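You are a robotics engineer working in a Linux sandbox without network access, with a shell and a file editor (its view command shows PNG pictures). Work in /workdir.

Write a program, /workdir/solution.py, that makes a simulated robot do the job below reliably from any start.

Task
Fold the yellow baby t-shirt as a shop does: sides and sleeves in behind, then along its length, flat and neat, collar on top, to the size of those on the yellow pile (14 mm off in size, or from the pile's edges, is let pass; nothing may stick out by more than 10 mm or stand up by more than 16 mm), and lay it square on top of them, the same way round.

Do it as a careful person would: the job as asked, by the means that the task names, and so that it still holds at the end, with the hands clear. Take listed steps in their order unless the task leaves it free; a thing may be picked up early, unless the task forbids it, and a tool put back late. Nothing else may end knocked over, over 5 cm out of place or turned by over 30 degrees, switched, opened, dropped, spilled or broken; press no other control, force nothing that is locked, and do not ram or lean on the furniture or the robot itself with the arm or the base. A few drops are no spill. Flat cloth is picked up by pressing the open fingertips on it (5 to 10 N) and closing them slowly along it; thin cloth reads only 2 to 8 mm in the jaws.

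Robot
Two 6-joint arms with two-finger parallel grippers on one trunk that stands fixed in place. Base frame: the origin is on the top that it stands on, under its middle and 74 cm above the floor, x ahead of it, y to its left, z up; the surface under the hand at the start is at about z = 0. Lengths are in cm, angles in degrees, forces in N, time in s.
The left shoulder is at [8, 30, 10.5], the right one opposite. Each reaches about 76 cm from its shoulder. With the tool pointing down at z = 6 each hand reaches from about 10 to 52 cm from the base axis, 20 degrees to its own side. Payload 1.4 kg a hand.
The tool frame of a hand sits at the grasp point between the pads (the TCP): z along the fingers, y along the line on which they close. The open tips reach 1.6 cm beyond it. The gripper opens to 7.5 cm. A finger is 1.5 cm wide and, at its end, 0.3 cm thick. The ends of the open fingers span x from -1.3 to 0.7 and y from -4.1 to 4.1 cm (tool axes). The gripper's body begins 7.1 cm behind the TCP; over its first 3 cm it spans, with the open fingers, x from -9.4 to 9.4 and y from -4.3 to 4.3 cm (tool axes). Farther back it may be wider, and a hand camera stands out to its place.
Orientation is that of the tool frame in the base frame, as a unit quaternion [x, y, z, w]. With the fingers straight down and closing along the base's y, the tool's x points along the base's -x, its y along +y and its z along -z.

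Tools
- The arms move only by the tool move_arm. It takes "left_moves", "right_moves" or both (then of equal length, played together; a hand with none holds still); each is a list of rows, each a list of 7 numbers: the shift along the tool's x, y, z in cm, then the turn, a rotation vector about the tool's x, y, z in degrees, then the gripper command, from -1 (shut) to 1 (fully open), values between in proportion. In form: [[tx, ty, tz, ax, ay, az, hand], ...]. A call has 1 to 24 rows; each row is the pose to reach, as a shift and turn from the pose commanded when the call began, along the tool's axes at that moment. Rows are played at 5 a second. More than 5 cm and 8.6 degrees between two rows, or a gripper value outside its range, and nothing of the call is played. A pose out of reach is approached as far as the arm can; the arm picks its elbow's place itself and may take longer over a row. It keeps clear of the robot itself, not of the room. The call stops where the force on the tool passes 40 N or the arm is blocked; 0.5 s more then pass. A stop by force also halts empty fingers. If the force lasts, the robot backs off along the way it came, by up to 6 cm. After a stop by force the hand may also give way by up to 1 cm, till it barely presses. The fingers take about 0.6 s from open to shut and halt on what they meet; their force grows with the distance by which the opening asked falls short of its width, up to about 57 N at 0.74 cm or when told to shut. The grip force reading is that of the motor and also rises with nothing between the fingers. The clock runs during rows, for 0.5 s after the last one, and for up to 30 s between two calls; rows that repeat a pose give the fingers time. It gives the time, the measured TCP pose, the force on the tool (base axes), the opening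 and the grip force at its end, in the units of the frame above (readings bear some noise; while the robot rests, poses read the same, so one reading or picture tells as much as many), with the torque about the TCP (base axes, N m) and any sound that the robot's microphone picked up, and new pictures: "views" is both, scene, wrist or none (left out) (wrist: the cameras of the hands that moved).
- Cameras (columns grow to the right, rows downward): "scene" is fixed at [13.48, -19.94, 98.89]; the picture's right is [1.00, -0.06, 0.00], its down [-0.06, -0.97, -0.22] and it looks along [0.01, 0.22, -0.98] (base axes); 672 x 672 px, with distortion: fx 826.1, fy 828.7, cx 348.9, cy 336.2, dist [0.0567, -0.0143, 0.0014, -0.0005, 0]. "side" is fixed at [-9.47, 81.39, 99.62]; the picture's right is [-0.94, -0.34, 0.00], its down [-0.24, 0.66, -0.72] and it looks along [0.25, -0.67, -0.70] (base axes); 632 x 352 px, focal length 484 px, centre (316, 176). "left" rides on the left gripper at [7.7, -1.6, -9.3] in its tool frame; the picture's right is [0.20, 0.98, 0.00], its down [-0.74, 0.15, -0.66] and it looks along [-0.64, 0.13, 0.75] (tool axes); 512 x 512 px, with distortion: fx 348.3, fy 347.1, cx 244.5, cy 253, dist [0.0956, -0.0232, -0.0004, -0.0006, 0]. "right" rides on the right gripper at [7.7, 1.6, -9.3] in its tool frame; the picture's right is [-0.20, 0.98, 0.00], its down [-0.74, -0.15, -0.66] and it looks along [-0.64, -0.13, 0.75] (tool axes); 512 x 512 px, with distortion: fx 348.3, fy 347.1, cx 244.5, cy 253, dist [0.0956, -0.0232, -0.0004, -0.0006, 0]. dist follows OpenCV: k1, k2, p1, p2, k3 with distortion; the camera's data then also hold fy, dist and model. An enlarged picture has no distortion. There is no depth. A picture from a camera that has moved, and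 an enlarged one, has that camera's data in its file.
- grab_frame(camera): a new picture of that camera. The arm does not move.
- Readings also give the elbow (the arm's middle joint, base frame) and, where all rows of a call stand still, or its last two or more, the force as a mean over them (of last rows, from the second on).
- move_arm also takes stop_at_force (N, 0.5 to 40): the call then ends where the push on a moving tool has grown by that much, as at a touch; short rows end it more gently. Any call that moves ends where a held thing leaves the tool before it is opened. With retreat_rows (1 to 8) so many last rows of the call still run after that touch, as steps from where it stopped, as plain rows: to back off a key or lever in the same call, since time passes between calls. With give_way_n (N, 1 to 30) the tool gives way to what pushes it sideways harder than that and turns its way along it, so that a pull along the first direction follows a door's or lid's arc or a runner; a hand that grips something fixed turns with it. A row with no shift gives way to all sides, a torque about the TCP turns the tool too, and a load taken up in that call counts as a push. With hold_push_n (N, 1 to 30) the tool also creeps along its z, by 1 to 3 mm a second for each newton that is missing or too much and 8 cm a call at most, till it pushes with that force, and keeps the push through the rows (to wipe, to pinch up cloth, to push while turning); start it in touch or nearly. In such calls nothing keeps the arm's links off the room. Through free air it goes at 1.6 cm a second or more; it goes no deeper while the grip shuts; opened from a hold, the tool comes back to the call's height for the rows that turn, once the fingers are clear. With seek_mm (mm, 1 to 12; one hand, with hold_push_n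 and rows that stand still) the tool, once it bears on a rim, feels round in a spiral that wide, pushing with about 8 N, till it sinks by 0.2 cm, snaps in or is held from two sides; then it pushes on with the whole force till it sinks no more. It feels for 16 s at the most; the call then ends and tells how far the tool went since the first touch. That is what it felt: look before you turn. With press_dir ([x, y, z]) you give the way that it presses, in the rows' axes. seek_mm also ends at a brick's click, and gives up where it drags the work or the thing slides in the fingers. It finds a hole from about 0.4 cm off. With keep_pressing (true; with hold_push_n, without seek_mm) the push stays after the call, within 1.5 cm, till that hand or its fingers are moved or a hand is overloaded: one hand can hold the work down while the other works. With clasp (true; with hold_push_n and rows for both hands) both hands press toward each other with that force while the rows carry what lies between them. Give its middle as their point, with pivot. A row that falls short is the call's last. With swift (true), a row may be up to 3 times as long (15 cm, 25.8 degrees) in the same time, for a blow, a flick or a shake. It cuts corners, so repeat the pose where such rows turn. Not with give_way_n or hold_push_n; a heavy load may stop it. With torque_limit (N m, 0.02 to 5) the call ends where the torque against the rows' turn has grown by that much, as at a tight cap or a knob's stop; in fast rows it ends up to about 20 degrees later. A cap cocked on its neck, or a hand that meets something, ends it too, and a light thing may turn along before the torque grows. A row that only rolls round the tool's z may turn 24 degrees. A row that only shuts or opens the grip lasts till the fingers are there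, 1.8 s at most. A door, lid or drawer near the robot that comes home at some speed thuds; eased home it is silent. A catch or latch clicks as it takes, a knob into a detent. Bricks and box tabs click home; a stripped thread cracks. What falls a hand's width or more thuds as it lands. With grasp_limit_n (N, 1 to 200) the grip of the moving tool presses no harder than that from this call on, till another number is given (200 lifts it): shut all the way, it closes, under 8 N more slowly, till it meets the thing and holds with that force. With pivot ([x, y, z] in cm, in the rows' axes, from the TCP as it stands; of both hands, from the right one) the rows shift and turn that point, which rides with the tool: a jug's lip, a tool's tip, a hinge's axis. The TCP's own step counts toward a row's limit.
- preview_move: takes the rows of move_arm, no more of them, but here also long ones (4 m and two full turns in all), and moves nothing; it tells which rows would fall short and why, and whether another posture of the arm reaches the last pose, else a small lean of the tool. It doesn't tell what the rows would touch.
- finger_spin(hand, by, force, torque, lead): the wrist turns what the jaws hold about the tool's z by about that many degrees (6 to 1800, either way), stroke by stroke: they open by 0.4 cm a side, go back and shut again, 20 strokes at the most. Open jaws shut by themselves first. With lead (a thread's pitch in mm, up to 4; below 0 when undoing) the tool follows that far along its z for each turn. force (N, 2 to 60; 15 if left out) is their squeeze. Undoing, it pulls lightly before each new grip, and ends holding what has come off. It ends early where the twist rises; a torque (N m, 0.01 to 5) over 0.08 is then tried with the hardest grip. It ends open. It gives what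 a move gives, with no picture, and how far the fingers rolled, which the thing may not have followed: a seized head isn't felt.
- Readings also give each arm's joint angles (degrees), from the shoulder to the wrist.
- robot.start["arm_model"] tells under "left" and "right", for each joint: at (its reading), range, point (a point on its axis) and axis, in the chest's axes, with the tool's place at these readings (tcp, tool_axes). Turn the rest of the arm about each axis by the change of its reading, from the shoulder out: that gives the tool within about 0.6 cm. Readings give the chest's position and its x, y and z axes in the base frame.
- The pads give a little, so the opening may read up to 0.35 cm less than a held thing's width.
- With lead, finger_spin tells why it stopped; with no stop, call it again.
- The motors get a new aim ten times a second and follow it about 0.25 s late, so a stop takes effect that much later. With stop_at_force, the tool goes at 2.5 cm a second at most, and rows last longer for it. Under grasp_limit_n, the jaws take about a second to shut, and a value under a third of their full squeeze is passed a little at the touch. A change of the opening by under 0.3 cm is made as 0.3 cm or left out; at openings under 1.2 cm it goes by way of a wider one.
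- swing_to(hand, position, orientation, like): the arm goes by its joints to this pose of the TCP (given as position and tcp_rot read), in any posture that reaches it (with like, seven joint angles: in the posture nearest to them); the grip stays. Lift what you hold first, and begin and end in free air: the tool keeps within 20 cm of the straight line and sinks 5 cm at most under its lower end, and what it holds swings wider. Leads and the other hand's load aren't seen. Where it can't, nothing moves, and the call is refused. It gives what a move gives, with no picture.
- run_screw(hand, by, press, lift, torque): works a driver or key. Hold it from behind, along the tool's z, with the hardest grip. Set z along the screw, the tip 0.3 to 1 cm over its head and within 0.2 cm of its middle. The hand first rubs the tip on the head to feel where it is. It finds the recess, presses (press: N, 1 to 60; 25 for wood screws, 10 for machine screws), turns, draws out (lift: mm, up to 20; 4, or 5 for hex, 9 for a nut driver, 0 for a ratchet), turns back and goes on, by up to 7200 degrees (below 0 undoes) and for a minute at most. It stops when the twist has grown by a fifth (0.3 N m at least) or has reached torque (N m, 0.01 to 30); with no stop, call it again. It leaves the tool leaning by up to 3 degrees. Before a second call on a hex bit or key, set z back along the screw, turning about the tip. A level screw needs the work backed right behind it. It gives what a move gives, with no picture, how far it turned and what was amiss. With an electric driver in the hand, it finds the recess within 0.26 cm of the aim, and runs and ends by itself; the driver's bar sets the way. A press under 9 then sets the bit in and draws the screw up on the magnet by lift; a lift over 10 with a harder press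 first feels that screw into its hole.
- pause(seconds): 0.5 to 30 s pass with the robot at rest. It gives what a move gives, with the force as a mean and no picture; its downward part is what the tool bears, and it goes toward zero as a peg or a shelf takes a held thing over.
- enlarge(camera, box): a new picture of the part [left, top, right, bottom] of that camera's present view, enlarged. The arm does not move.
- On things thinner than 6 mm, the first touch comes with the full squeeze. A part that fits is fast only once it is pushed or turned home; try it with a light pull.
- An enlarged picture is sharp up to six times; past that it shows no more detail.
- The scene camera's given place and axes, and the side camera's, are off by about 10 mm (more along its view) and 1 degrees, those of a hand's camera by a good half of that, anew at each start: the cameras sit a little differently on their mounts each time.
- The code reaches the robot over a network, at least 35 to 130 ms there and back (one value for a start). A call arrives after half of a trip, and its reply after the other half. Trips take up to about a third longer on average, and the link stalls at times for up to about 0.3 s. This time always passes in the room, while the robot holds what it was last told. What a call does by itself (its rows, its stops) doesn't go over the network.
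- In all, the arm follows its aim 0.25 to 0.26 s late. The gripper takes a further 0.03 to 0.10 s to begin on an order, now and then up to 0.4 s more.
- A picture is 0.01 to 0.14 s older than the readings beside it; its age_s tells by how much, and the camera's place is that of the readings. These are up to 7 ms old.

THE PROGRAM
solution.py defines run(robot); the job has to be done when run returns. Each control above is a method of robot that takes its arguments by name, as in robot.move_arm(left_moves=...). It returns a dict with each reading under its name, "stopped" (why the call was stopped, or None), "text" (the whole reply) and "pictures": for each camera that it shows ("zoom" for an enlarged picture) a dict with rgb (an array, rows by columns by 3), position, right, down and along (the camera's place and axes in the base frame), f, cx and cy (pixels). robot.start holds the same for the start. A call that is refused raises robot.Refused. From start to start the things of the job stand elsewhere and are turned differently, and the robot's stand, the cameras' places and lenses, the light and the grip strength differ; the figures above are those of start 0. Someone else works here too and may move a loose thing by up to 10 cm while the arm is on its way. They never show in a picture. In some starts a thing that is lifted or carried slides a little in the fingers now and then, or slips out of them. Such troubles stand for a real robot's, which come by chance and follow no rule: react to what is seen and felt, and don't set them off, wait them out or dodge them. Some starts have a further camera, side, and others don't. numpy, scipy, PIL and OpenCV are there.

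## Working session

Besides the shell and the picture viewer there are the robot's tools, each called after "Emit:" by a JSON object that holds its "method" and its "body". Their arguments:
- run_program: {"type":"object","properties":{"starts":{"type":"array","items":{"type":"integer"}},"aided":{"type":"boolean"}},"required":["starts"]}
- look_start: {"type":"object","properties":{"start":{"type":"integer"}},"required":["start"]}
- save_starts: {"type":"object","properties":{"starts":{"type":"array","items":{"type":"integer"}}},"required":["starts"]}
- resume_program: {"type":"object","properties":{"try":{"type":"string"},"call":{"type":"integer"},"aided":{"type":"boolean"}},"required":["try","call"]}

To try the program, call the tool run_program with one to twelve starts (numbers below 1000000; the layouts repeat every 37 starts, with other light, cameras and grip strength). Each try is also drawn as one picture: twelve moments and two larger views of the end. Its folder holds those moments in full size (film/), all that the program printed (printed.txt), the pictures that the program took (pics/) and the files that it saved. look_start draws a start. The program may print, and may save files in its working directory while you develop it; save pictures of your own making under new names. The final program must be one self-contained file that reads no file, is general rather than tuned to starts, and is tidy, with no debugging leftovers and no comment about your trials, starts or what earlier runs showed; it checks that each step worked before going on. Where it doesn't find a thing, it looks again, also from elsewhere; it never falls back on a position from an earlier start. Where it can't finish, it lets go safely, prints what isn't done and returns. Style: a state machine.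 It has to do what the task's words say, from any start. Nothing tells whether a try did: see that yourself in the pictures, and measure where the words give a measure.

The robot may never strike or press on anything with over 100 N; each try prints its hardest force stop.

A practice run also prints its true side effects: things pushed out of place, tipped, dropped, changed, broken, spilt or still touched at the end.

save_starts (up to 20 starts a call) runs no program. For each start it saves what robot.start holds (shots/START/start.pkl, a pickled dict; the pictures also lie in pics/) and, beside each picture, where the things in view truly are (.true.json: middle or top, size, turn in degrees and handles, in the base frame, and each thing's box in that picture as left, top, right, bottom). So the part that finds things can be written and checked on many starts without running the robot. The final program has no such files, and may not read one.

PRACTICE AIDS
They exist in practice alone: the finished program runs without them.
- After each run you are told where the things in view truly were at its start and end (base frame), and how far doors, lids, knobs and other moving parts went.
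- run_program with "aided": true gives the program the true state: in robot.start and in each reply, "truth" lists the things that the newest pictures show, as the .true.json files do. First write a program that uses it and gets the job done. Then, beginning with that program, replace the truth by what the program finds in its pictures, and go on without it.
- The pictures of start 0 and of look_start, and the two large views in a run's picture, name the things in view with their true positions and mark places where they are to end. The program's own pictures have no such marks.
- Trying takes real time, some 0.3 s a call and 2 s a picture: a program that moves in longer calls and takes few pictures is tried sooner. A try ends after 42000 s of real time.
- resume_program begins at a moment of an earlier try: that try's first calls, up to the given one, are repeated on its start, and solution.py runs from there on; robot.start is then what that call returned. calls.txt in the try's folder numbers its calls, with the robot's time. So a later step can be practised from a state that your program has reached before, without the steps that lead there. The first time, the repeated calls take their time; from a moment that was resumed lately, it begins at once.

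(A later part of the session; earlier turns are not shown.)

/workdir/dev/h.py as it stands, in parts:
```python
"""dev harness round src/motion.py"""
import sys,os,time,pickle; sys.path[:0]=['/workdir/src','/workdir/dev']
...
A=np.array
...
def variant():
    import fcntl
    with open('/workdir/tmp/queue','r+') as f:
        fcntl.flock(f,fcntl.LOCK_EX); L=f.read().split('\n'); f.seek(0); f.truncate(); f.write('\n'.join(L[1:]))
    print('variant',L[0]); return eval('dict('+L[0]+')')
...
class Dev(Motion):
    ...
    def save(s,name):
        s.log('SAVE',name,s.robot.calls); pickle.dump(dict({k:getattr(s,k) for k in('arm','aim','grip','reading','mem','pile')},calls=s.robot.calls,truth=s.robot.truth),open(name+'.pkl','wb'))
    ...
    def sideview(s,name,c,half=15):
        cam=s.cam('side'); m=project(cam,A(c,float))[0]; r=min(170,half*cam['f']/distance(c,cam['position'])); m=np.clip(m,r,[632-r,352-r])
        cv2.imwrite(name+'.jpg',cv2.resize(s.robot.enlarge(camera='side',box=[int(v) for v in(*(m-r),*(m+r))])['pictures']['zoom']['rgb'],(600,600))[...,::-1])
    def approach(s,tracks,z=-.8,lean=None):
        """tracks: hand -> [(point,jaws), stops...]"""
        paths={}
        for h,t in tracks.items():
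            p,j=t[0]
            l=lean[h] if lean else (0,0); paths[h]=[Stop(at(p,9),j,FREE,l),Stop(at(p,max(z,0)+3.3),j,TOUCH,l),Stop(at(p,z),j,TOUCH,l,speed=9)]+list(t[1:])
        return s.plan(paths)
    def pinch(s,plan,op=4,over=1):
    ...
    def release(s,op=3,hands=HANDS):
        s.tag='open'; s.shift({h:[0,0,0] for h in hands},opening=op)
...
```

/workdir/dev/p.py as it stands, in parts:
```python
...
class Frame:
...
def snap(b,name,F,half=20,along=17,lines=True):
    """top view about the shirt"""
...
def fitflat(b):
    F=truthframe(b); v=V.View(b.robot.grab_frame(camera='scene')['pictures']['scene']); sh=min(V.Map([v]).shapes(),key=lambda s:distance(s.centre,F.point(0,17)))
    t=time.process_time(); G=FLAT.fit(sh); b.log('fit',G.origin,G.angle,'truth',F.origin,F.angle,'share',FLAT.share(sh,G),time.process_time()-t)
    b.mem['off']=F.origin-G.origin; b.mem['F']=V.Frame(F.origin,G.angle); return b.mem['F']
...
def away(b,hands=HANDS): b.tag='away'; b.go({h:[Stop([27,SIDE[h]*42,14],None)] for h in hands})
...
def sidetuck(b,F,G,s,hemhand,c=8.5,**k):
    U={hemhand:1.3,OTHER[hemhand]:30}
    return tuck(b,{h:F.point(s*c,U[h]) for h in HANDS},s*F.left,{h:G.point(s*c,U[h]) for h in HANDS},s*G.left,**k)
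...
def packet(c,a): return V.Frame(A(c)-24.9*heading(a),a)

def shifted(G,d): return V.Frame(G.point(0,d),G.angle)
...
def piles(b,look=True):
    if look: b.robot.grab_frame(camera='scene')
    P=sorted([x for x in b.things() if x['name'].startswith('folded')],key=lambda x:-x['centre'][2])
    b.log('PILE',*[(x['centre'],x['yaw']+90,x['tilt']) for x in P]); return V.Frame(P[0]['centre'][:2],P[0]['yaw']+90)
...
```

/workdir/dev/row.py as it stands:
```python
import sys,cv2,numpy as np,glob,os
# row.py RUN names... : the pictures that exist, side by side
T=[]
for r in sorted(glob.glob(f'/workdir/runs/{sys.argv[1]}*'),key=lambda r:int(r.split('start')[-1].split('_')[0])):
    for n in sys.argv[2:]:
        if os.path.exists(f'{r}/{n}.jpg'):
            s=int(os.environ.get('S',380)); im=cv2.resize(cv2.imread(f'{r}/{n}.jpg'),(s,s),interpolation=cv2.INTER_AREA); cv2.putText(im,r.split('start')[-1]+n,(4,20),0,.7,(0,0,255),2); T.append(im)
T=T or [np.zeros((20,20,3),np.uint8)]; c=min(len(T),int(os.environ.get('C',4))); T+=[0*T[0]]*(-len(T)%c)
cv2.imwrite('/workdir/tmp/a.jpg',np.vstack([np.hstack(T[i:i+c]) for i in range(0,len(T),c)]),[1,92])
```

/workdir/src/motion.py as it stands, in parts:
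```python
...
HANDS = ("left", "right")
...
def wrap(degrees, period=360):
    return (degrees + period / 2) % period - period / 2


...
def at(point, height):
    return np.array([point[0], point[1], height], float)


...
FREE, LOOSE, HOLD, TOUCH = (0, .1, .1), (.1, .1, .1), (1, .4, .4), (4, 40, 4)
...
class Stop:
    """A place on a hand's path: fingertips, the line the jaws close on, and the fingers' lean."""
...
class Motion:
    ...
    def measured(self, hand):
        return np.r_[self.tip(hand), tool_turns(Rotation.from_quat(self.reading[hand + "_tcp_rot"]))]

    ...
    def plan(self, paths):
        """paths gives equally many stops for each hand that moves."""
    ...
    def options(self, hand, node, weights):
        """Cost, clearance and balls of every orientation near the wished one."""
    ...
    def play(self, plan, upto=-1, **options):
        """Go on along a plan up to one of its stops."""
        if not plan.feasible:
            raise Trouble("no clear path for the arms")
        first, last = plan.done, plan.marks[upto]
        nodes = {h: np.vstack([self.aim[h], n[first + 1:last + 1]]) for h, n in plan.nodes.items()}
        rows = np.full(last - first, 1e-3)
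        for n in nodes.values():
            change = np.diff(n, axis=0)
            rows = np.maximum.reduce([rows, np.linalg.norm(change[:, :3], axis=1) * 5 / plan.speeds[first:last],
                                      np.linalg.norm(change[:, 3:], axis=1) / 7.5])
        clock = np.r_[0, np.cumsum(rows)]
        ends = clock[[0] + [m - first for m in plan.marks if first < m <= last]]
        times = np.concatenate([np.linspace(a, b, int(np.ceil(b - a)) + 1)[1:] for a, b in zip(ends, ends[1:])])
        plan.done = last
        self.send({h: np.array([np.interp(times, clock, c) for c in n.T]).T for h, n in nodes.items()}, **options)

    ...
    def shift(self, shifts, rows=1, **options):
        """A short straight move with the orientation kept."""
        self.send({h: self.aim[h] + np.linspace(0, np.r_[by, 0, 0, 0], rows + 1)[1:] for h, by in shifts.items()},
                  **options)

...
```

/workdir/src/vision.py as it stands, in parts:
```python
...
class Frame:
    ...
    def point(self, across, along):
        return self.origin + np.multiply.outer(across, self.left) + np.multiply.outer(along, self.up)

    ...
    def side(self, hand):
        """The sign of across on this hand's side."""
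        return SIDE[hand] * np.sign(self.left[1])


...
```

```bash
cd /workdir && cat runs/032_start33/log.txt runs/032_start26/log.txt | cut -c1-200; S=500 python3 dev/row.py 032 a
```

```text
PILE ([30.9, -31.1, 5.0], -28.0, 0) ([30.6, -32.2, 3.0], -27.0, 0) ([31.4, -31.8, 1.0], -30.0, 0)
  plan cost=1.1 clash=-4.1 cpu=0.2
push #1 t=5.4 w=9 | r [ 31.2 -40.7   9.7] d=[-0.2 -0.1 -0.3] [62.  9. 18.] o=0.0
  plan cost=1.0 clash=-2.2 cpu=0.1
away #2 t=7.1 w=11 | r [ 27.1 -42.1  14.1] d=[ 0.1 -0.1  0.1] [90.  2. -1.] o=0.0
PILE ([31.2, -27.3, 5.0], -15.0, 0) ([31.1, -29.4, 3.0], -16.0, 0) ([31.8, -29.8, 1.0], -21.0, 0)
  plan cost=2.1 clash=-1.6 cpu=0.2
push #4 t=12.8 w=27 | r [ 31.2 -27.3   9.9] d=[-0.1 -0.2 -0.1] [ 75.  -5. -19.] o=7.51
  plan cost=0.4 clash=-2.1 cpu=0.1
push #5 t=14.8 w=29 | r [29.9 -8.4 19.9] d=[-0.1 -0.4 -0.1] [42. 10. 17.] o=7.51
PILE ([29.3, -35.8, 5.0], -14.0, 0) ([29.5, -37.6, 3.0], -13.0, 0) ([30.1, -38.0, 1.0], -17.0, 0)
  plan cost=2.7 clash=-1.7 cpu=0.2
push #8 t=24.1 w=46 | r [ 35.6 -34.6   9.8] d=[ 0.  -0.  -0.2] [-74.  -6.  11.] o=7.51
  plan cost=0.0 clash=-2.0 cpu=0.1
away #11 t=26.4 w=50 | r [ 27.  -41.9  14.1] d=[0.  0.1 0.1] [-30.   2.  -1.] o=7.51
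PILE ([27.8, -25.3, 5.0], 23.0, 0) ([28.4, -25.6, 3.0], 24.0, 0) ([29.0, -25.2, 1.0], 21.0, 0)
  plan cost=0.5 clash=-3.0 cpu=0.1
away #13 t=30.6 w=58 | r [ 27.7 -29.9  11.9] d=[-0.1  0.4 -0.1] [-67.   0.   0.] o=7.51
  plan cost=1.0 clash=-2.0 cpu=0.1
away #14 t=32.6 w=61 | r [29.8 -8.2 20.1] d=[-0.2 -0.2  0.1] [-78.  10.   9.] o=7.51
PILE ([27.5, -29.0, 5.0], 26.0, 0) ([28.2, -29.4, 3.0], 27.0, 0) ([28.8, -28.9, 1.0], 24.0, 0)
PILE ([27.4, -26.9, 5.0], -21.0, 0) ([27.3, -28.5, 3.0], -20.0, 0) ([28.0, -28.0, 1.0], -22.0, 0)
  plan cost=1.1 clash=-4.0 cpu=0.2
push #1 t=5.4 w=7 | r [ 29.1 -36.4   9.7] d=[-0.1 -0.1 -0.3] [69.  7. 19.] o=0.0
  plan cost=1.0 clash=-2.2 cpu=0.1
away #2 t=6.9 w=8 | r [ 27.  -42.   13.9] d=[ 0.   0.  -0.1] [90.  2. -1.] o=0.0
PILE ([27.3, -23.4, 5.0], -9.0, 0) ([27.4, -25.4, 3.0], -10.0, 0) ([28.1, -25.8, 1.0], -15.0, 0)
  plan cost=2.0 clash=-1.5 cpu=0.2
push #5 t=13.6 w=61 | r [ 27.3 -23.3   9.8] d=[ 0.  -0.1 -0.2] [ 81.  -3. -20.] o=7.48
  plan cost=0.4 clash=-2.6 cpu=0.0
push #6 t=15.8 w=63 | r [29.9 -8.3 19.9] d=[-0.1 -0.3 -0.1] [43. 10. 17.] o=7.48
PILE ([26.2, -32.4, 5.0], -11.0, 0) ([26.5, -34.0, 3.0], -10.0, 0) ([27.2, -34.4, 1.0], -13.0, 0)
  plan cost=1.9 clash=-1.5 cpu=0.2
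push #9 t=24.8 w=122 | r [ 32.4 -30.6   9.8] d=[ 0.   0.2 -0.2] [-71.  -7.  19.] o=7.48
  plan cost=0.1 clash=-1.9 cpu=0.0
away #12 t=27.0 w=125 | r [ 27.  -41.8  13.9] d=[ 0.   0.2 -0.1] [-30.   2.  -1.] o=7.48
PILE ([25.4, -21.6, 5.0], 22.0, 0) ([26.1, -21.7, 3.0], 24.0, 0) ([26.7, -21.4, 1.0], 21.0, 0)
  plan cost=0.7 clash=-2.9 cpu=0.1
away #14 t=31.4 w=147 | r [ 25.4 -26.2  11.8] d=[-0.   0.4 -0.2] [-68.   0.   0.] o=7.48
  plan cost=1.1 clash=-2.1 cpu=0.1
away #15 t=33.2 w=150 | r [29.7 -8.1 19.8] d=[-0.3 -0.1 -0.2] [-77.  10.   9.] o=7.48
PILE ([25.4, -25.6, 5.0], 23.0, 0) ([26.1, -25.7, 3.0], 24.0, 0) ([26.8, -25.3, 1.0], 21.0, 0)
```

```bash
cd /workdir && cat >> dev/p.py <<'EOF'
def slide(b,h,poses,z=5,dry=False,speed=9):
    best=None; keep,b.pile=b.pile,None
    for o in (0,90):
        P=poses[0]; path=[Stop(at(P.origin,13),P.angle+o),Stop(at(P.origin,8),P.angle+o,TOUCH),Stop(at(P.origin,z),P.angle+o,TOUCH,speed=8)]; a=P.angle
        for P,Q in zip(poses,poses[1:]):
            n=int(abs(wrap(Q.angle-P.angle))/10)+1
            path+=[Stop(at(P.origin+(Q.origin-P.origin)*(k+1)/n,z),a+o+wrap(Q.angle-P.angle)*(k+1)/n,TOUCH,speed=speed) for k in range(n)]; a+=wrap(Q.angle-P.angle)
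        path.append(Stop(at(Q.origin,13),a+o,HOLD)); plan=b.plan({h:path})
        if best is None or plan.cost<best.cost: best=plan
    b.pile=keep
    if dry: return best
    b.tag='slide'; b.play(best,opening=7.5); b.pile=at(Q.origin,6)
def scrape(b,F,P,u=16,w=6.7,H=9,op=4,splay=15,across=False,z=-1.,dry=False,look=None,rel=2.5,zr=8.2,speed=14):
    tr={}; lean={}; Hd=(1,.6,.3); j=F.angle+90*across; j1=j+wrap(P.angle-F.angle)
    for h in HANDS:
        s=F.side(h); L=lean[h]=-s*F.left*splay; Q=lambda a,z,e=.3:at(F.point(s*(w+e),a),z); R=lambda a,z:at(P.point(s*(w+.3),a),z)
        tr[h]=[(F.point(s*w,u),j),Stop(Q(u-2,4,0),j,Hd,L,speed=12),Stop(Q(u-8,H-1.5),j,Hd,L,speed=speed),Stop(R(10,H),j1,Hd,L,speed=speed),Stop(R(2,H),j1,Hd,L,speed=speed),Stop(R(-5,H),j1,Hd,L,speed=speed),Stop(R(-7.7,zr),j1,Hd,L,speed=8),Stop(R(-9,zr+5),j1,HOLD,L)]
    b.pile=at(P.origin,4.5); plan=b.approach(tr,z,lean); b.pile=at(P.origin,8)
    if dry: return plan
    b.pinch(plan,op); b.tag='scrape'
    if look: b.play(plan,5); look('m'); b.play(plan,6); look('n')
    b.play(plan,8); b.release(rel); b.play(plan); away(b)
EOF
cat > tmp/k.py <<'EOF'
import sys; sys.path.insert(0,'/workdir/dev')
from p import *
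os.chdir('/workdir/tmp')
class R: Refused=Exception
r=R(); r.start={}; b=Dev(r,'027_start0/s4'); F=b.mem['F']
for h in HANDS: b.aim[h]=np.r_[27,SIDE[h]*42,14,SIDE[h]*30,0,0]
def show(n,p,ks=(2,)): print(n,round(p.cost),round(p.clash,1),[p.nodes[h][p.marks[k]].round().astype(int).tolist() for k in ks for h in p.nodes])
for a in (70,80,100,110):
  for c in ([24,-14],[27,-13]):
    P=V.Frame(c,a); G=V.Frame(P.point(0,10.9),a); b.pile=A([22.5,-26,6]); print(a,c)
    show(' T1',sidetuck(b,F,G,1,'right',H=26,L=21,dry=True)); show(' T2',sidetuck(b,G,G,-1,'right',H=16,L=12,drag=3,dry=True))
    show(' slide',slide(b,'right',[V.Frame([22.5,-26.2],1),V.Frame(P.point(0,-6),a),P],dry=True))
    for ac in(0,1): show(' scrape',scrape(b,G,P,dry=True,across=ac,splay=15*(1-ac)),(2,8))
EOF
python3 tmp/k.py
```

```text
70 [24, -14]
 T1 43 -0.9 [[17, -3, -1, 0, 0, 0], [46, -3, -1, 150, 0, 0]]
 T2 7 -1.5 [[46, 22, -1, -110, 0, 0], [36, -5, -1, 70, 0, 0]]
 slide 0 -2.0 [[22, -26, 5, 1, 0, 0]]
 scrape 53 -0.6 [[27, 14, -1, -20, 22, -5], [39, 9, -1, -20, -6, 13], [15, -19, 8, -20, 14, -21], [28, -24, 8, -20, -6, 29]]
 scrape 33 -0.8 [[27, 14, -1, -110, 0, 0], [39, 9, -1, 70, 8, 16], [15, -19, 8, -110, -8, -16], [28, -24, 8, 70, 0, 32]]
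70 [27, -13]
 T1 55 -0.3 [[17, -3, -1, 0, 0, 0], [46, -3, -1, 150, 0, 0]]
 T2 17 -1.4 [[49, 23, -1, -110, 8, 8], [39, -4, -1, 70, 0, 0]]
 slide 0 -2.0 [[22, -26, 5, 1, 0, 0]]
 scrape 90 -0.9 [[30, 15, -1, -20, 14, -5], [42, 10, -1, 25, 10, 21], [18, -18, 8, -20, 14, -13], [31, -23, 8, -20, -6, 29]]
 scrape 37 -1.0 [[30, 15, -1, -110, 0, 0], [42, 10, -1, 85, 0, 24], [18, -18, 8, -110, 0, -24], [31, -23, 8, 70, 0, 24]]
80 [24, -14]
 T1 41 -0.9 [[17, -3, -1, 0, 0, 0], [46, -3, -1, 150, 0, 0]]
 T2 5 -1.3 [[39, 25, -1, 80, 0, 0], [34, -3, -1, 80, 0, 0]]
 slide 0 -2.0 [[22, -26, 5, 1, 0, 0]]
 scrape 59 -0.2 [[22, 14, -1, -10, 23, -3], [35, 11, -1, -10, -7, 11], [16, -20, 8, -10, 15, -19], [30, -23, 8, 5, 1, 35]]
 scrape 43 -0.1 [[22, 14, -1, -100, 0, 0], [35, 11, -1, 80, 0, 16], [16, -20, 8, -100, 0, -24], [30, -23, 8, 80, 8, 40]]
80 [27, -13]
 T1 42 -0.9 [[17, -3, -1, 0, 0, 0], [46, -3, -1, 150, 0, 0]]
 T2 6 -1.2 [[42, 26, -1, 80, 0, 0], [37, -2, -1, 80, 0, 0]]
 slide 0 -2.0 [[22, -26, 5, 1, 0, 0]]
 scrape 88 -0.8 [[25, 15, -1, -10, 23, -3], [38, 12, -1, 35, 1, 19], [19, -19, 8, -10, 15, -11], [33, -22, 8, 5, 1, 35]]
 scrape 50 -0.6 [[25, 15, -1, -100, 0, 0], [38, 12, -1, 80, 0, 24], [19, -19, 8, -100, 0, -24], [33, -22, 8, 80, 0, 40]]
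100 [24, -14]
 T1 152 2.3 [[17, -3, -1, 0, 0, 0], [46, -3, -1, 0, 16, 0]]
 T2 173 4.0 [[25, 28, -1, -80, 0, 0], [30, -1, -1, 100, 0, 0]]
 slide 0 -2.0 [[22, -26, 5, 1, 0, 0]]
 scrape 18 -1.2 [[26, 14, -1, 10, -15, -3], [13, 11, -1, 10, 23, 3], [32, -20, 8, 10, 1, -27], [18, -23, 8, 10, 39, -13]]
 scrape 19 -1.3 [[26, 14, -1, -80, 0, 0], [13, 11, -1, 100, 0, 16], [32, -20, 8, -80, 8, -32], [18, -23, 8, 100, 8, 0]]
100 [27, -13]
 T1 62 -0.1 [[17, -3, -1, 0, 0, 0], [46, -3, -1, 0, 16, 0]]
 T2 90 2.6 [[28, 29, -1, -80, 0, 0], [33, 0, -1, 100, 0, 0]]
 slide 0 -2.0 [[22, -26, 5, 1, 0, 0]]
 scrape 26 -1.0 [[29, 15, -1, 10, -15, -3], [16, 12, -1, 190, 23, 3], [35, -19, 8, 10, 9, -27], [21, -22, 8, 175, 15, -13]]
 scrape 23 -1.3 [[29, 15, -1, -80, 0, 0], [16, 12, -1, 100, 0, 16], [35, -19, 8, -80, 8, -32], [21, -22, 8, 100, 8, 8]]
110 [24, -14]
 T1 208 2.6 [[17, -3, -1, 0, 0, 0], [46, -3, -1, 0, 16, 0]]
 T2 137 1.4 [[18, 27, -1, -70, 0, 0], [28, 0, -1, 110, 0, 0]]
 slide 1 -2.0 [[22, -26, 5, 1, 0, 0]]
 scrape 25 -0.8 [[21, 14, -1, 20, -14, -5], [9, 9, -1, 20, 14, 5], [33, -19, 8, 20, -6, -29], [20, -24, 8, 5, 22, -3]]
 scrape 14 -1.2 [[21, 14, -1, -70, 0, 0], [9, 9, -1, 110, 0, 8], [33, -19, 8, -70, 8, -32], [20, -24, 8, 110, 8, 8]]
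110 [27, -13]
 T1 213 2.8 [[46, -3, -1, 0, 16, 0], [17, -3, -1, 0, 0, 0]]
 T2 171 2.6 [[21, 28, -1, -70, 0, 0], [31, 1, -1, 110, 0, 0]]
 slide 1 -2.0 [[22, -26, 5, 1, 0, 0]]
 scrape 26 -1.0 [[24, 15, -1, 20, -14, -5], [12, 10, -1, 20, 14, 5], [36, -18, 8, 20, 2, -29], [23, -23, 8, -10, 30, 5]]
 scrape 15 -1.5 [[24, 15, -1, -70, 0, 0], [12, 10, -1, 110, 0, 8], [36, -18, 8, -70, 16, -24], [23, -23, 8, 110, 8, 16]]
```

```bash
cd /workdir && sed -i 's/for a in (70,80,100,110):/for a in (91,97):/; s/for c in (\[24,-14\],\[27,-13\]):/for c in ([29,-12],[32,-12]):/' tmp/k.py && python3 tmp/k.py
```

```text
91 [29, -12]
 T1 32 -1.1 [[17, -3, -1, 0, 0, 0], [46, -3, -1, 0, 16, 0]]
 T2 7 -1.6 [[37, 29, -1, 91, 0, 0], [37, 0, -1, 91, 0, 0]]
 slide 0 -2.0 [[22, -26, 5, 1, 0, 0]]
 scrape 38 -0.9 [[35, 15, -1, 1, -15, 0], [22, 15, -1, 196, 31, 8], [36, -20, 8, 1, 9, -32], [22, -20, 8, 181, 23, -16]]
 scrape 42 -0.7 [[35, 15, -1, -89, 0, 0], [22, 15, -1, 91, 0, 24], [36, -20, 8, -89, 8, -32], [22, -20, 8, 91, 16, 8]]
91 [32, -12]
 T1 29 -1.1 [[17, -3, -1, 0, 0, 0], [46, -3, -1, 0, 16, 0]]
 T2 8 -1.8 [[40, 29, -1, 91, 0, 0], [40, 0, -1, 91, 0, 0]]
 slide 0 -1.8 [[22, -26, 5, 1, 0, 0]]
 scrape 66 -0.1 [[38, 15, -1, 1, -7, 0], [25, 15, -1, 181, 31, 8], [39, -20, 8, 1, 9, -32], [25, -20, 8, 166, 23, -8]]
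 scrape 54 -0.2 [[38, 15, -1, -89, 0, 0], [25, 15, -1, 91, 0, 24], [39, -20, 8, -89, 8, -40], [25, -20, 8, 91, 16, 16]]
97 [29, -12]
 T1 37 -1.1 [[17, -3, -1, 0, 0, 0], [46, -3, -1, 0, 16, 0]]
 T2 13 -0.9 [[32, 30, -1, -83, 0, 0], [36, 1, -1, 97, 0, 0]]
 slide 0 -2.0 [[22, -26, 5, 1, 0, 0]]
 scrape 32 -0.9 [[32, 16, -1, 7, -15, -2], [19, 14, -1, 187, 23, 10], [37, -19, 8, 7, 9, -26], [23, -20, 8, 172, 23, -6]]
 scrape 32 -1.1 [[32, 16, -1, -83, 0, 0], [19, 14, -1, 97, 0, 16], [37, -19, 8, -83, 8, -32], [23, -20, 8, 97, 8, 16]]
97 [32, -12]
 T1 27 -1.1 [[17, -3, -1, 0, 0, 0], [46, -3, -1, 0, 16, 0]]
 T2 8 -1.5 [[35, 30, -1, -83, 0, 0], [39, 1, -1, 97, 0, 0]]
 slide 0 -1.9 [[22, -26, 5, 1, 0, 0]]
 scrape 38 -1.3 [[35, 16, -1, 7, -15, -2], [22, 14, -1, 187, 23, 10], [40, -19, 8, 7, 17, -26], [26, -20, 8, 172, 31, -14]]
 scrape 40 -0.9 [[35, 16, -1, -83, 0, 0], [22, 14, -1, 97, 0, 24], [40, -19, 8, -83, 16, -32], [26, -20, 8, 97, 16, 16]]
```

```bash
cd /workdir && cat > solution.py <<'EOF'
import sys; sys.path.insert(0,'/workdir/dev')
from p import *
@safe
def run(robot):
    b=Dev(robot,'016_start0/s2'); F=fitflat(b); P=V.Frame([32,-13],101); G=b.mem['G']=V.Frame(P.point(0,10.9),P.angle)
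    sidetuck(b,F,G,1,'right',H=26,L=21); b.save('s3')
    sidetuck(b,G,G,-1,'right',H=16,L=12,drag=3); b.mem['z']=1.2; snap(b,'b',G,20); b.save('s4')
    slide(b,'right',[V.Frame([22.5,-26.2],1),V.Frame(P.point(0,-7),P.angle),P]); away(b,['right']); P=b.mem['P']=piles(b); b.save('s5')
    scrape(b,G,P,across=True,splay=0,w=6.5,op=3.5,look=lambda n:b.sideview(n,at(P.point(0,12),4),18))
    b.mem['z']=7.5; K=packet(P.origin,P.angle); snap(b,'d',K,14,25); b.sideview('e',at(P.origin,6),14); piles(b); b.save('s6')
EOF
```

```text
(no output)
```

Emit:
{"method": "resume_program", "body": {"try": "016_start0", "call": 15, "aided": true}}

```text
start 0: the program ran to its end; ended at 125 s after 35 calls; force stops 0; side effects: tee pile was pushed out of place; picture: runs/033_start0/film.png
truly, at the start (base frame, cm): yellow baby t-shirt middle [20.5, 1.5, 1.7], its own corners (two of the hem, then the upper outer ends) [[21.0, 5.8, 0.2], [18.4, 2.6, 0.2], [28.9, -4.2, 0.2], [13.4, -1.0, 1.2]], the middle of its top edge [16.7, 9.4, 0.3], 35% lying open; folded baby t-shirt middle [22.5, -26.2, 5.0], turned -89.0 degrees; folded baby t-shirt middle [22.9, -26.9, 3.0], turned -88.0 degrees; folded baby t-shirt middle [23.2, -26.4, 1.0], turned -91.0 degrees; aloe sample pack middle [5.5, 54.5, 1.2], turned -86.0 degrees
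truly, at the end (base frame, cm): yellow baby t-shirt middle [30.3, -17.4, 5.4], its own corners (two of the hem, then the upper outer ends) [[37.8, -20.6, 2.1], [32.0, -10.9, 2.7], [31.8, -12.1, 3.7], [33.5, -13.0, 3.2]], the middle of its top edge [34.4, -11.1, 0.9], 31% lying open; camomile sample pack middle [24.5, 54.5, 1.2], turned -88.0 degrees; folded baby t-shirt middle [22.6, -23.9, 5.0], turned -63.0 degrees; rose sample pack middle [15.0, 54.5, 1.2], turned -95.0 degrees; folded baby t-shirt middle [27.0, -22.0, 3.0], turned -56.0 degrees; folded baby t-shirt middle [27.8, -20.7, 1.0], turned -59.0 degrees; aloe sample pack middle [5.5, 54.5, 1.2], turned -86.0 degrees; teal sample box inner wall middle [15.0, 68.2, 0.2], turned to -0.0 degrees (shut 90.0, open 0.0); teal sample box right front ear middle [27.6, 73.6, 0.2], turned to -0.0 degrees (shut 90.0, open 0.0); teal sample box front wall middle [15.0, 73.7, 0.2], turned to -0.0 degrees (shut 90.0, open 0.0)
truly, parts that move: teal sample box inner wall turns from 90 (shut) to 0 (open) degrees: -0 at the start, -0 to -0 on the way, -0 at the end; teal sample box right front ear turns from 90 (shut) to 0 (open) degrees: -0 at the start, -0 to -0 on the way, -0 at the end; teal sample box front wall turns from 90 (shut) to 0 (open) degrees: -0 at the start, -0 to -0 on the way, -0 at the end
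```

```bash
cd /workdir && S=400 C=5 python3 dev/row.py 033 b m n d e; grep -hE "truth|PINCH|SAVE|TROUBLE|PILE" runs/033_start0/log.txt | cut -c1-250
```

```text
fit [45.20199041  5.98040742] 180.01389174468918 truth [47.1   5.95] 179.73555981837995 share 1.0 0.12418532999999998
PINCH 0 1 ('left', 0.28) ('right', 0.25)
SAVE s3 23
PINCH 0 1 ('left', 0.35) ('right', 0.25)
   truth b 2.3 [[-4.4, -1.0], [4.5, 0.7], [-1.8, 25.1], [2.7, 25.8], [-1.6, 32.8]] {'centre': [26.6, 14.9, 0.8], 'lies_open': 0.57}
SAVE s4 30
PILE ([31.4, -16.1, 5.0], 53.0, 0) ([31.9, -16.7, 3.0], 54.0, 0) ([31.5, -15.9, 1.0], 51.0, 0)
SAVE s5 34
PINCH 0 1 ('left', 0.35) ('right', 0.17)
   truth d 9.6 [[-7.8, 25.2], [2.7, 29.4], [2.1, 28.3], [0.2, 28.6], [0.6, 30.7]] {'centre': [30.3, -17.4, 5.4], 'lies_open': 0.31}
PILE ([22.6, -23.9, 5.0], 27.0, 0) ([27.0, -22.0, 3.0], 34.0, 0) ([27.8, -20.7, 1.0], 31.0, 0)
SAVE s6 50
```

View /workdir/tmp/a.jpg

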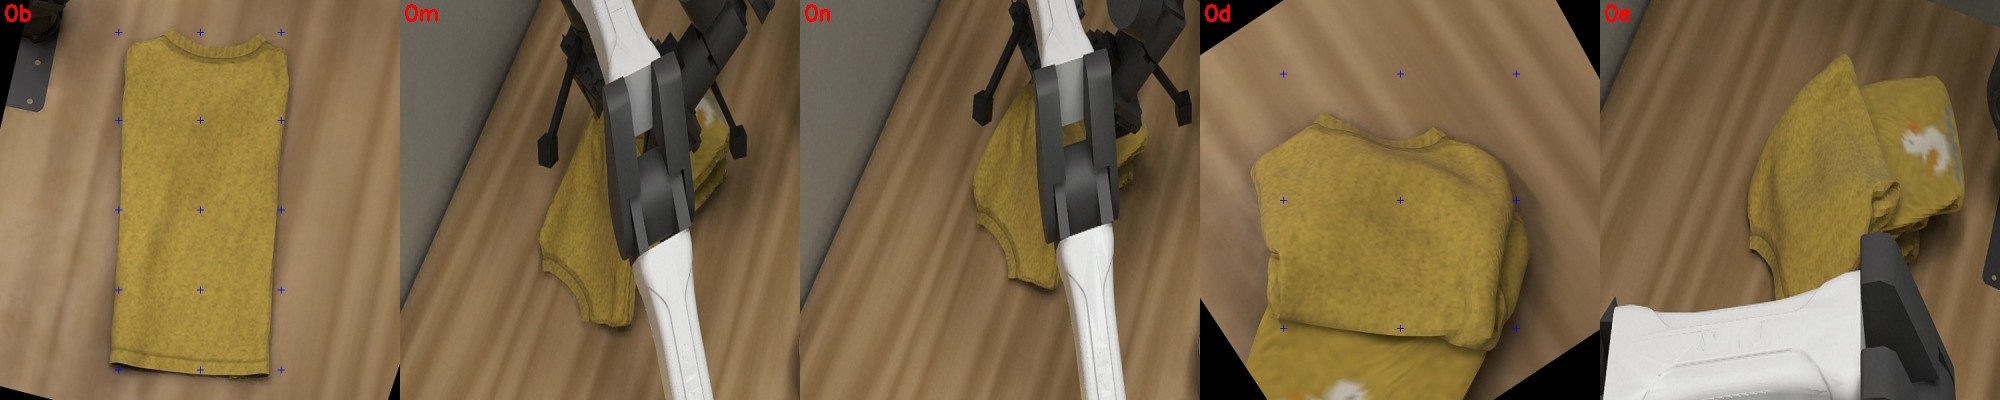

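```bash
cd /workdir && python3 - <<'EOF'
s=open('src/motion.py').read()
s=s.replace("np.linalg.norm(change[:, 3:], axis=1) / 7.5])","np.linalg.norm(change[:, 3:], axis=1) / (22 if options.get(\"swift\") else 7.5)])")
open('src/motion.py','w').write(s)
EOF
cat >> dev/p.py <<'EOF'
def lpath(b,F,way,u=16,w=6.5,op=3.5,splay=0,across=True,z=-1.,swift=True,dry=False,rel=2.5,taut=.2):
    """way: (along, z, speed) of the pinch line"""
    tr={}; lean={}; j=F.angle+90*across
    for h in HANDS:
        s=F.side(h); L=lean[h]=-s*F.left*splay; Q=lambda a,z:at(F.point(s*(w+taut),a),z)
        tr[h]=[(F.point(s*w,u),j)]+[Stop(Q(a,z),j,(1,.2,.2),L,v) for a,z,v in way]+[Stop(Q(way[-1][0]-1,way[-1][1]+5),j,HOLD,L)]
    plan=b.approach(tr,z,lean)
    if dry: return plan
    b.pinch(plan,op); b.tag='l'; b.play(plan,-2,swift=swift); b.release(rel); b.play(plan); away(b)
    return shifted(F,way[-1][0]-1.2-u)
EOF
cat > solution.py <<'EOF'
import sys; sys.path.insert(0,'/workdir/dev')
from p import *
@safe
def run(robot):
    b=Dev(robot,'033_start0/s4'); G=b.mem['G']; k=variant()
    K=b.mem['K']=lpath(b,G,**k); b.mem['z']=2; snap(b,'d',K,14,25); b.sideview('e',at(K.point(0,25),2),14); b.save('s5')
EOF
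cat > tmp/queue <<'EOF'
way=[(15,4,20),(15,18.5,73),(5,10,70),(-1,4,45),(-3,2.2,15)]
way=[(14,4,20),(10,8,30),(-4,8,72),(-11,4,45),(-12.5,2.2,15)]
EOF
```

```text
(no output)
```

Emit:
{"method": "resume_program", "body": {"try": "033_start0", "call": 30, "aided": true}}

```text
start 0: the program ran to its end; ended at 109 s after 10 calls; force stops 0; side effects: none; picture: runs/034_start0/film.png
truly, at the start (base frame, cm): yellow baby t-shirt middle [20.5, 1.5, 1.7], its own corners (two of the hem, then the upper outer ends) [[21.0, 5.8, 0.2], [18.4, 2.6, 0.2], [28.9, -4.2, 0.2], [13.4, -1.0, 1.2]], the middle of its top edge [16.7, 9.4, 0.3], 35% lying open; folded baby t-shirt middle [22.5, -26.2, 5.0], turned -89.0 degrees; folded baby t-shirt middle [22.9, -26.9, 3.0], turned -88.0 degrees; folded baby t-shirt middle [23.2, -26.4, 1.0], turned -91.0 degrees; aloe sample pack middle [5.5, 54.5, 1.2], turned -86.0 degrees
truly, at the end (base frame, cm): yellow baby t-shirt middle [30.3, 1.3, 1.2], its own corners (two of the hem, then the upper outer ends) [[43.8, 4.3, 0.2], [20.9, 6.3, 0.7], [23.9, 6.7, 0.7], [34.0, 7.6, 0.1]], the middle of its top edge [29.3, 11.2, 0.2], 43% lying open; camomile sample pack middle [24.5, 54.5, 1.2], turned -88.0 degrees; folded baby t-shirt middle [22.5, -26.2, 5.0], turned -89.0 degrees; folded baby t-shirt middle [22.9, -26.9, 3.0], turned -88.0 degrees; folded baby t-shirt middle [23.2, -26.4, 1.0], turned -91.0 degrees; rose sample pack middle [15.0, 54.5, 1.2], turned -95.0 degrees; aloe sample pack middle [5.5, 54.5, 1.2], turned -86.0 degrees; teal sample box inner wall middle [15.0, 68.2, 0.2], turned to -0.0 degrees (shut 90.0, open 0.0); teal sample box right front ear middle [27.6, 73.6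, 0.2], turned to -0.0 degrees (shut 90.0, open 0.0); teal sample box front wall middle [15.0, 73.7, 0.2], turned to -0.0 degrees (shut 90.0, open 0.0)
truly, parts that move: teal sample box inner wall turns from 90 (shut) to 0 (open) degrees: -0 at the start, -0 to -0 on the way, -0 at the end; teal sample box right front ear turns from 90 (shut) to 0 (open) degrees: -0 at the start, -0 to -0 on the way, -0 at the end; teal sample box front wall turns from 90 (shut) to 0 (open) degrees: -0 at the start, -0 to -0 on the way, -0 at the end
variant way=[(15,4,20),(15,18.5,73),(5,10,70),(-1,4,45),(-3,2.2,15)]
```

Emit:
{"method": "resume_program", "body": {"try": "033_start0", "call": 30, "aided": true}}

```text
start 0: the program ran to its end; ended at 110 s after 10 calls; force stops 0; side effects: none; picture: runs/035_start0/film.png
truly, at the start (base frame, cm): yellow baby t-shirt middle [20.5, 1.5, 1.7], its own corners (two of the hem, then the upper outer ends) [[21.0, 5.8, 0.2], [18.4, 2.6, 0.2], [28.9, -4.2, 0.2], [13.4, -1.0, 1.2]], the middle of its top edge [16.7, 9.4, 0.3], 35% lying open; folded baby t-shirt middle [22.5, -26.2, 5.0], turned -89.0 degrees; folded baby t-shirt middle [22.9, -26.9, 3.0], turned -88.0 degrees; folded baby t-shirt middle [23.2, -26.4, 1.0], turned -91.0 degrees; aloe sample pack middle [5.5, 54.5, 1.2], turned -86.0 degrees
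truly, at the end (base frame, cm): yellow baby t-shirt middle [32.6, -9.2, 1.2], its own corners (two of the hem, then the upper outer ends) [[39.1, -15.1, 0.1], [29.9, -12.4, 0.1], [31.9, -4.4, 0.1], [29.9, -4.7, 1.1]], the middle of its top edge [30.6, 1.8, 0.2], 35% lying open; folded baby t-shirt middle [22.5, -26.2, 5.0], turned -89.0 degrees; folded baby t-shirt middle [22.9, -26.9, 3.0], turned -88.0 degrees; folded baby t-shirt middle [23.2, -26.4, 1.0], turned -91.0 degrees; rose sample pack middle [15.0, 54.5, 1.2], turned -95.0 degrees; aloe sample pack middle [5.5, 54.5, 1.2], turned -86.0 degrees
truly, parts that move: teal sample box right front ear turns from 90 (shut) to 0 (open) degrees: -0 at the start, -0 to -0 on the way, -0 at the end
variant way=[(14,4,20),(10,8,30),(-4,8,72),(-11,4,45),(-12.5,2.2,15)]
```

```bash
cd /workdir && S=400 C=4 python3 dev/row.py '03[45]' d e; cat runs/03[45]_start0/log.txt | grep -E "truth|PINCH|SAVE|TROUBLE|PILE|^l |^close" | cut -c1-250
```

```text
close #33 t=95.8 w=21 | l [33.  14.8  0.3] d=[-0.3  0.1  1.3] [-79.   0.   0.] o=0.35 | r [21.2 13.3  0.8] d=[0.7 1.2 1.8] [101.   0.  16.] o=0.17
PINCH 0 1 ('left', 0.35) ('right', 0.17)
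l #34 t=97.7 w=39 | l [36.7 -3.7  2.6] d=[-0.4  0.3  0.4] [-79.   0.  -8.] o=0.35 | r [24.5 -6.1  2.4] d=[0.6 0.4 0.2] [101.   8.  16.] o=0.17
   truth d 4.3 [[-14.9, 24.0], [7.2, 30.4], [4.2, 30.2], [-5.9, 29.1], [-2.0, 33.6]] {'centre': [30.3, 1.3, 1.2], 'lies_open': 0.43}
SAVE s5 40
close #33 t=96.0 w=23 | l [33.  14.7  0.3] d=[-0.2  0.1  1.3] [-79.   0.   0.] o=0.35 | r [21.2 13.3  0.8] d=[0.7 1.2 1.8] [101.   0.  16.] o=0.17
PINCH 0 1 ('left', 0.35) ('right', 0.17)
l #34 t=98.0 w=43 | l [ 38.7 -13.1   2.8] d=[-0.2  0.2  0.6] [-79.   0. -24.] o=0.35 | r [ 26.3 -15.6   2.3] d=[0.6 0.3 0.1] [101.   8.  16.] o=0.17
   truth d 5.0 [[-6.6, 15.4], [1.9, 19.8], [-1.5, 27.3], [0.5, 27.3], [-1.4, 33.6]] {'centre': [32.6, -9.2, 1.2], 'lies_open': 0.35}
SAVE s5 40
```

View /workdir/tmp/a.jpg

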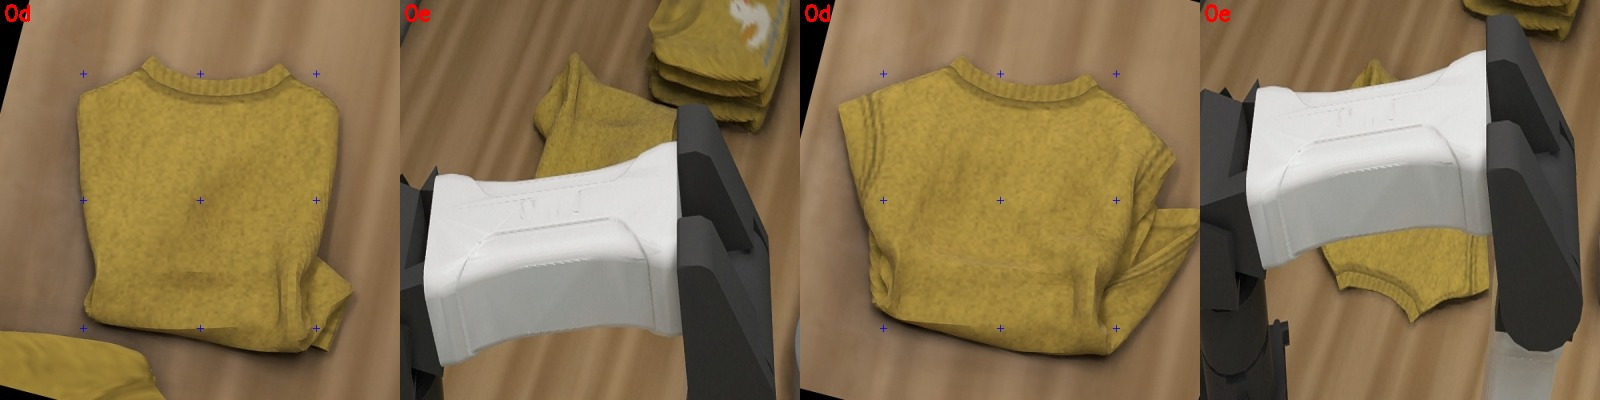

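```bash
cd /workdir && sed -i 's/key=lambda r:int(r.split(.start.)\[-1\].split(._.)\[0\]))/key=lambda r:(int(r.split("start")[-1].split("_")[0]),r))/; s/cv2.putText(im,r.split(.start.)\[-1\]+n,/cv2.putText(im,r.split("\/")[-1].replace("_start","-")+n,/' dev/row.py && cat > solution.py <<'EOF'
import sys; sys.path.insert(0,'/workdir/dev')
from p import *
@safe
def run(robot):
    b=Dev(robot,'033_start0/s4'); G=b.mem['G']
    def low(n):
        b.go({'left':[Stop(at(G.point(0,44),3),G.angle+90,HOLD,-G.up*25)]},views='wrist'); cv2.imwrite(n+'.jpg',b.reading['pictures']['left']['rgb'][...,::-1])
    for h,s in(('left',-1),('right',1)):
        us=(29,23.5,18,12.5,7,2.5) if h=='left' else (2.5,7,12.5,18,23.5,27)
        path=[Stop(at(G.point(s*7.2,us[0]),9),G.angle)]
        for u in us:
            p=G.point(s*7.2+.6*(u>20),u); path+=[Stop(at(p,3.5),G.angle,HOLD),Stop(at(p,-1),G.angle,HOLD),Stop(at(p,-1.1),G.angle,HOLD,speed=1),Stop(at(p,3.5),G.angle,HOLD)]
        b.go({h:path},opening=2.6); away(b,[h]); snap(b,h,G,20)
    b.save('s5')
    K=b.mem['K']=lpath(b,G,[(19,5,20),(19,18.5,25),(5,10,22),(-1,4,20),(-3,2.2,15)],swift=False); b.mem['z']=2; snap(b,'d',K,14,25)
EOF
```

```text
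(no output)
```

Emit:
{"method": "resume_program", "body": {"try": "033_start0", "call": 30, "aided": true}}

```text
start 0: the program ran to its end; ended at 113 s after 7 calls; force stops 1, the hardest at 40 N; side effects: baby tee is still touched; picture: runs/036_start0/film.png
truly, at the start (base frame, cm): yellow baby t-shirt middle [20.5, 1.5, 1.7], its own corners (two of the hem, then the upper outer ends) [[21.0, 5.8, 0.2], [18.4, 2.6, 0.2], [28.9, -4.2, 0.2], [13.4, -1.0, 1.2]], the middle of its top edge [16.7, 9.4, 0.3], 35% lying open; folded baby t-shirt middle [22.5, -26.2, 5.0], turned -89.0 degrees; folded baby t-shirt middle [22.9, -26.9, 3.0], turned -88.0 degrees; folded baby t-shirt middle [23.2, -26.4, 1.0], turned -91.0 degrees; aloe sample pack middle [5.5, 54.5, 1.2], turned -86.0 degrees
truly, at the end (base frame, cm): yellow baby t-shirt middle [26.6, 15.0, 0.6], its own corners (two of the hem, then the upper outer ends) [[34.5, -1.8, 0.2], [24.5, -2.4, 0.1], [26.9, 22.7, 0.1], [22.3, 22.4, 1.0]], the middle of its top edge [25.0, 30.1, 0.2], 58% lying open; rose sample pack middle [15.0, 54.5, 1.2], turned -95.0 degrees
truly, parts that move: teal sample box right front ear turns from 90 (shut) to 0 (open) degrees: -0 at the start, -0 to -0 on the way, -0 at the end
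TROUBLE stopped in row 19 (right hand): the force on the tool passed its limit at 40 N (the readings are from after the stop); the commanded pose is now the measured one
```

```bash
cd /workdir && S=400 C=4 python3 dev/row.py 036 left right d; cat runs/036_start0/log.txt | grep -E "truth|PINCH|SAVE|TROUBLE|PILE" | cut -c1-250
```

```text
   truth left 2.3 [[-4.6, -0.4], [4.6, 0.7], [-1.9, 25.1], [2.7, 25.8], [-1.7, 32.8]] {'centre': [26.7, 15.0, 0.7], 'lies_open': 0.57}
TROUBLE stopped in row 19 (right hand): the force on the tool passed its limit at 40 N (the readings are from after the stop); the commanded pose is now the measured one []
```

View /workdir/tmp/a.jpg

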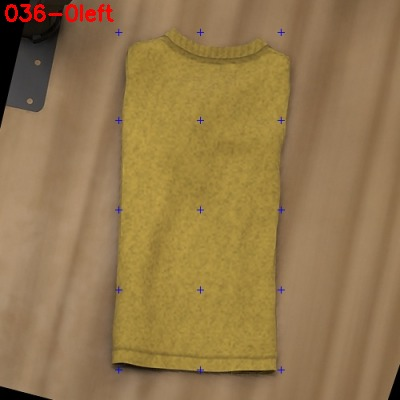

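```bash
cd /workdir && tail -12 runs/036_start0/calls.txt | cut -c1-150; cut -c1-170 runs/036_start0/log.txt
```

```text
26 82.3 s move_arm
27 83.3 s move_arm
28 84.4 s move_arm
29 87.4 s move_arm
30 87.4 s enlarge
31 93.2 s move_arm
32 98.5 s move_arm
33 99.9 s move_arm
34 102.5 s move_arm
35 102.6 s enlarge
36 108.4 s move_arm
37 112.7 s move_arm
  plan cost=0.6 clash=-3.8 cpu=0.4
 #33 t=99.9 w=69 | l [36.3  1.6  3. ] d=[-0.2  0.  -0.5] [11.  0.  0.] o=2.45
  plan cost=0.1 clash=-2.6 cpu=0.1
away #34 t=102.5 w=72 | l [26.8 42.1 13.9] d=[-0.2  0.1 -0.1] [30.  2.  1.] o=2.45
   truth left 2.3 [[-4.6, -0.4], [4.6, 0.7], [-1.9, 25.1], [2.7, 25.8], [-1.7, 32.8]] {'centre': [26.7, 15.0, 0.7], 'lies_open': 0.57}
  plan cost=3.3 clash=-1.7 cpu=0.3
TROUBLE stopped in row 19 (right hand): the force on the tool passed its limit at 40 N (the readings are from after the stop); the commanded pose is now the measured one 
away #37 t=112.7 w=122 | r [18.  19.1  1. ] d=[0. 0. 0.] [11.  0.  8.] o=2.55
```

```bash
cd /workdir && cat >> dev/p.py <<'EOF'
def dabs(b,h,spots,jaws,op=2.6,z=-.5,z0=0,up=3.5,speed=14):
    path=[Stop(at(spots[0],9+z0),jaws)]
    for p in spots: path+=[Stop(at(p,z0+up),jaws,HOLD),Stop(at(p,z0+z),jaws,HOLD,speed=speed),Stop(at(p,z0+z-.05),jaws,HOLD,speed=1),Stop(at(p,z0+up),jaws,HOLD)]
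    b.tag='dab'; b.go({h:path},opening=op)
EOF
cat > solution.py <<'EOF'
import sys; sys.path.insert(0,'/workdir/dev')
from p import *
@safe
def run(robot):
    b=Dev(robot,'033_start0/s4'); G=b.mem['G']; b.reading=robot.start; b.robot.calls=37; b.aim['right']=b.measured('right'); b.aim['left']=np.r_[27,42,14,30,2,1]
    b.shift({'right':[0,0,6]},rows=2); away(b,['right'])
    dabs(b,'left',[G.point(s,u) for s,u in((6.7,24),(6.7,26.5),(6.9,29.5),(-8.2,30),(-8,27),(-7.8,22))],G.angle); away(b,['left']); snap(b,'b',G,20)
    b.save('s5')
    K=b.mem['K']=lpath(b,G,[(19,5,20),(19,18.5,25),(5,10,22),(-1,4,20),(-3,2.2,15)],swift=False); b.mem['z']=2; snap(b,'d',K,14,25); b.save('s6')
EOF
```

```text
(no output)
```

Emit:
{"method": "resume_program", "body": {"try": "036_start0", "call": 37, "aided": true}}

```text
start 0: the program ran to its end; ended at 114 s after 1 calls; force stops 1, the hardest at 40 N; side effects: none; picture: runs/037_start0/film.png
truly, at the start (base frame, cm): yellow baby t-shirt middle [20.5, 1.5, 1.7], its own corners (two of the hem, then the upper outer ends) [[21.0, 5.8, 0.2], [18.4, 2.6, 0.2], [28.9, -4.2, 0.2], [13.4, -1.0, 1.2]], the middle of its top edge [16.7, 9.4, 0.3], 35% lying open; folded baby t-shirt middle [22.5, -26.2, 5.0], turned -89.0 degrees; folded baby t-shirt middle [22.9, -26.9, 3.0], turned -88.0 degrees; folded baby t-shirt middle [23.2, -26.4, 1.0], turned -91.0 degrees; aloe sample pack middle [5.5, 54.5, 1.2], turned -86.0 degrees
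truly, at the end (base frame, cm): yellow baby t-shirt middle [26.6, 15.0, 0.6], its own corners (two of the hem, then the upper outer ends) [[34.5, -1.8, 0.2], [24.5, -2.4, 0.1], [26.9, 22.7, 0.1], [22.3, 22.4, 1.0]], the middle of its top edge [25.0, 30.1, 0.2], 58% lying open; rose sample pack middle [15.0, 54.5, 1.2], turned -95.0 degrees
truly, parts that move: teal sample box right front ear turns from 90 (shut) to 0 (open) degrees: -0 at the start, -0 to -0 on the way, -0 at the end
TROUBLE a pose is out of reach
```

```bash
cd /workdir && S=400 C=4 python3 dev/row.py 037 b d; cat runs/037_start0/log.txt | grep -E "truth|PINCH|SAVE|TROUBLE|PILE" | cut -c1-250
```

```text
TROUBLE a pose is out of reach ['right hand out of reach, approached as far as the arm can: row 2 (row 2: joint 4 at its end (1 is at the shoulder); short by 0.9 cm and 0.0 degrees)']
```

View /workdir/tmp/a.jpg

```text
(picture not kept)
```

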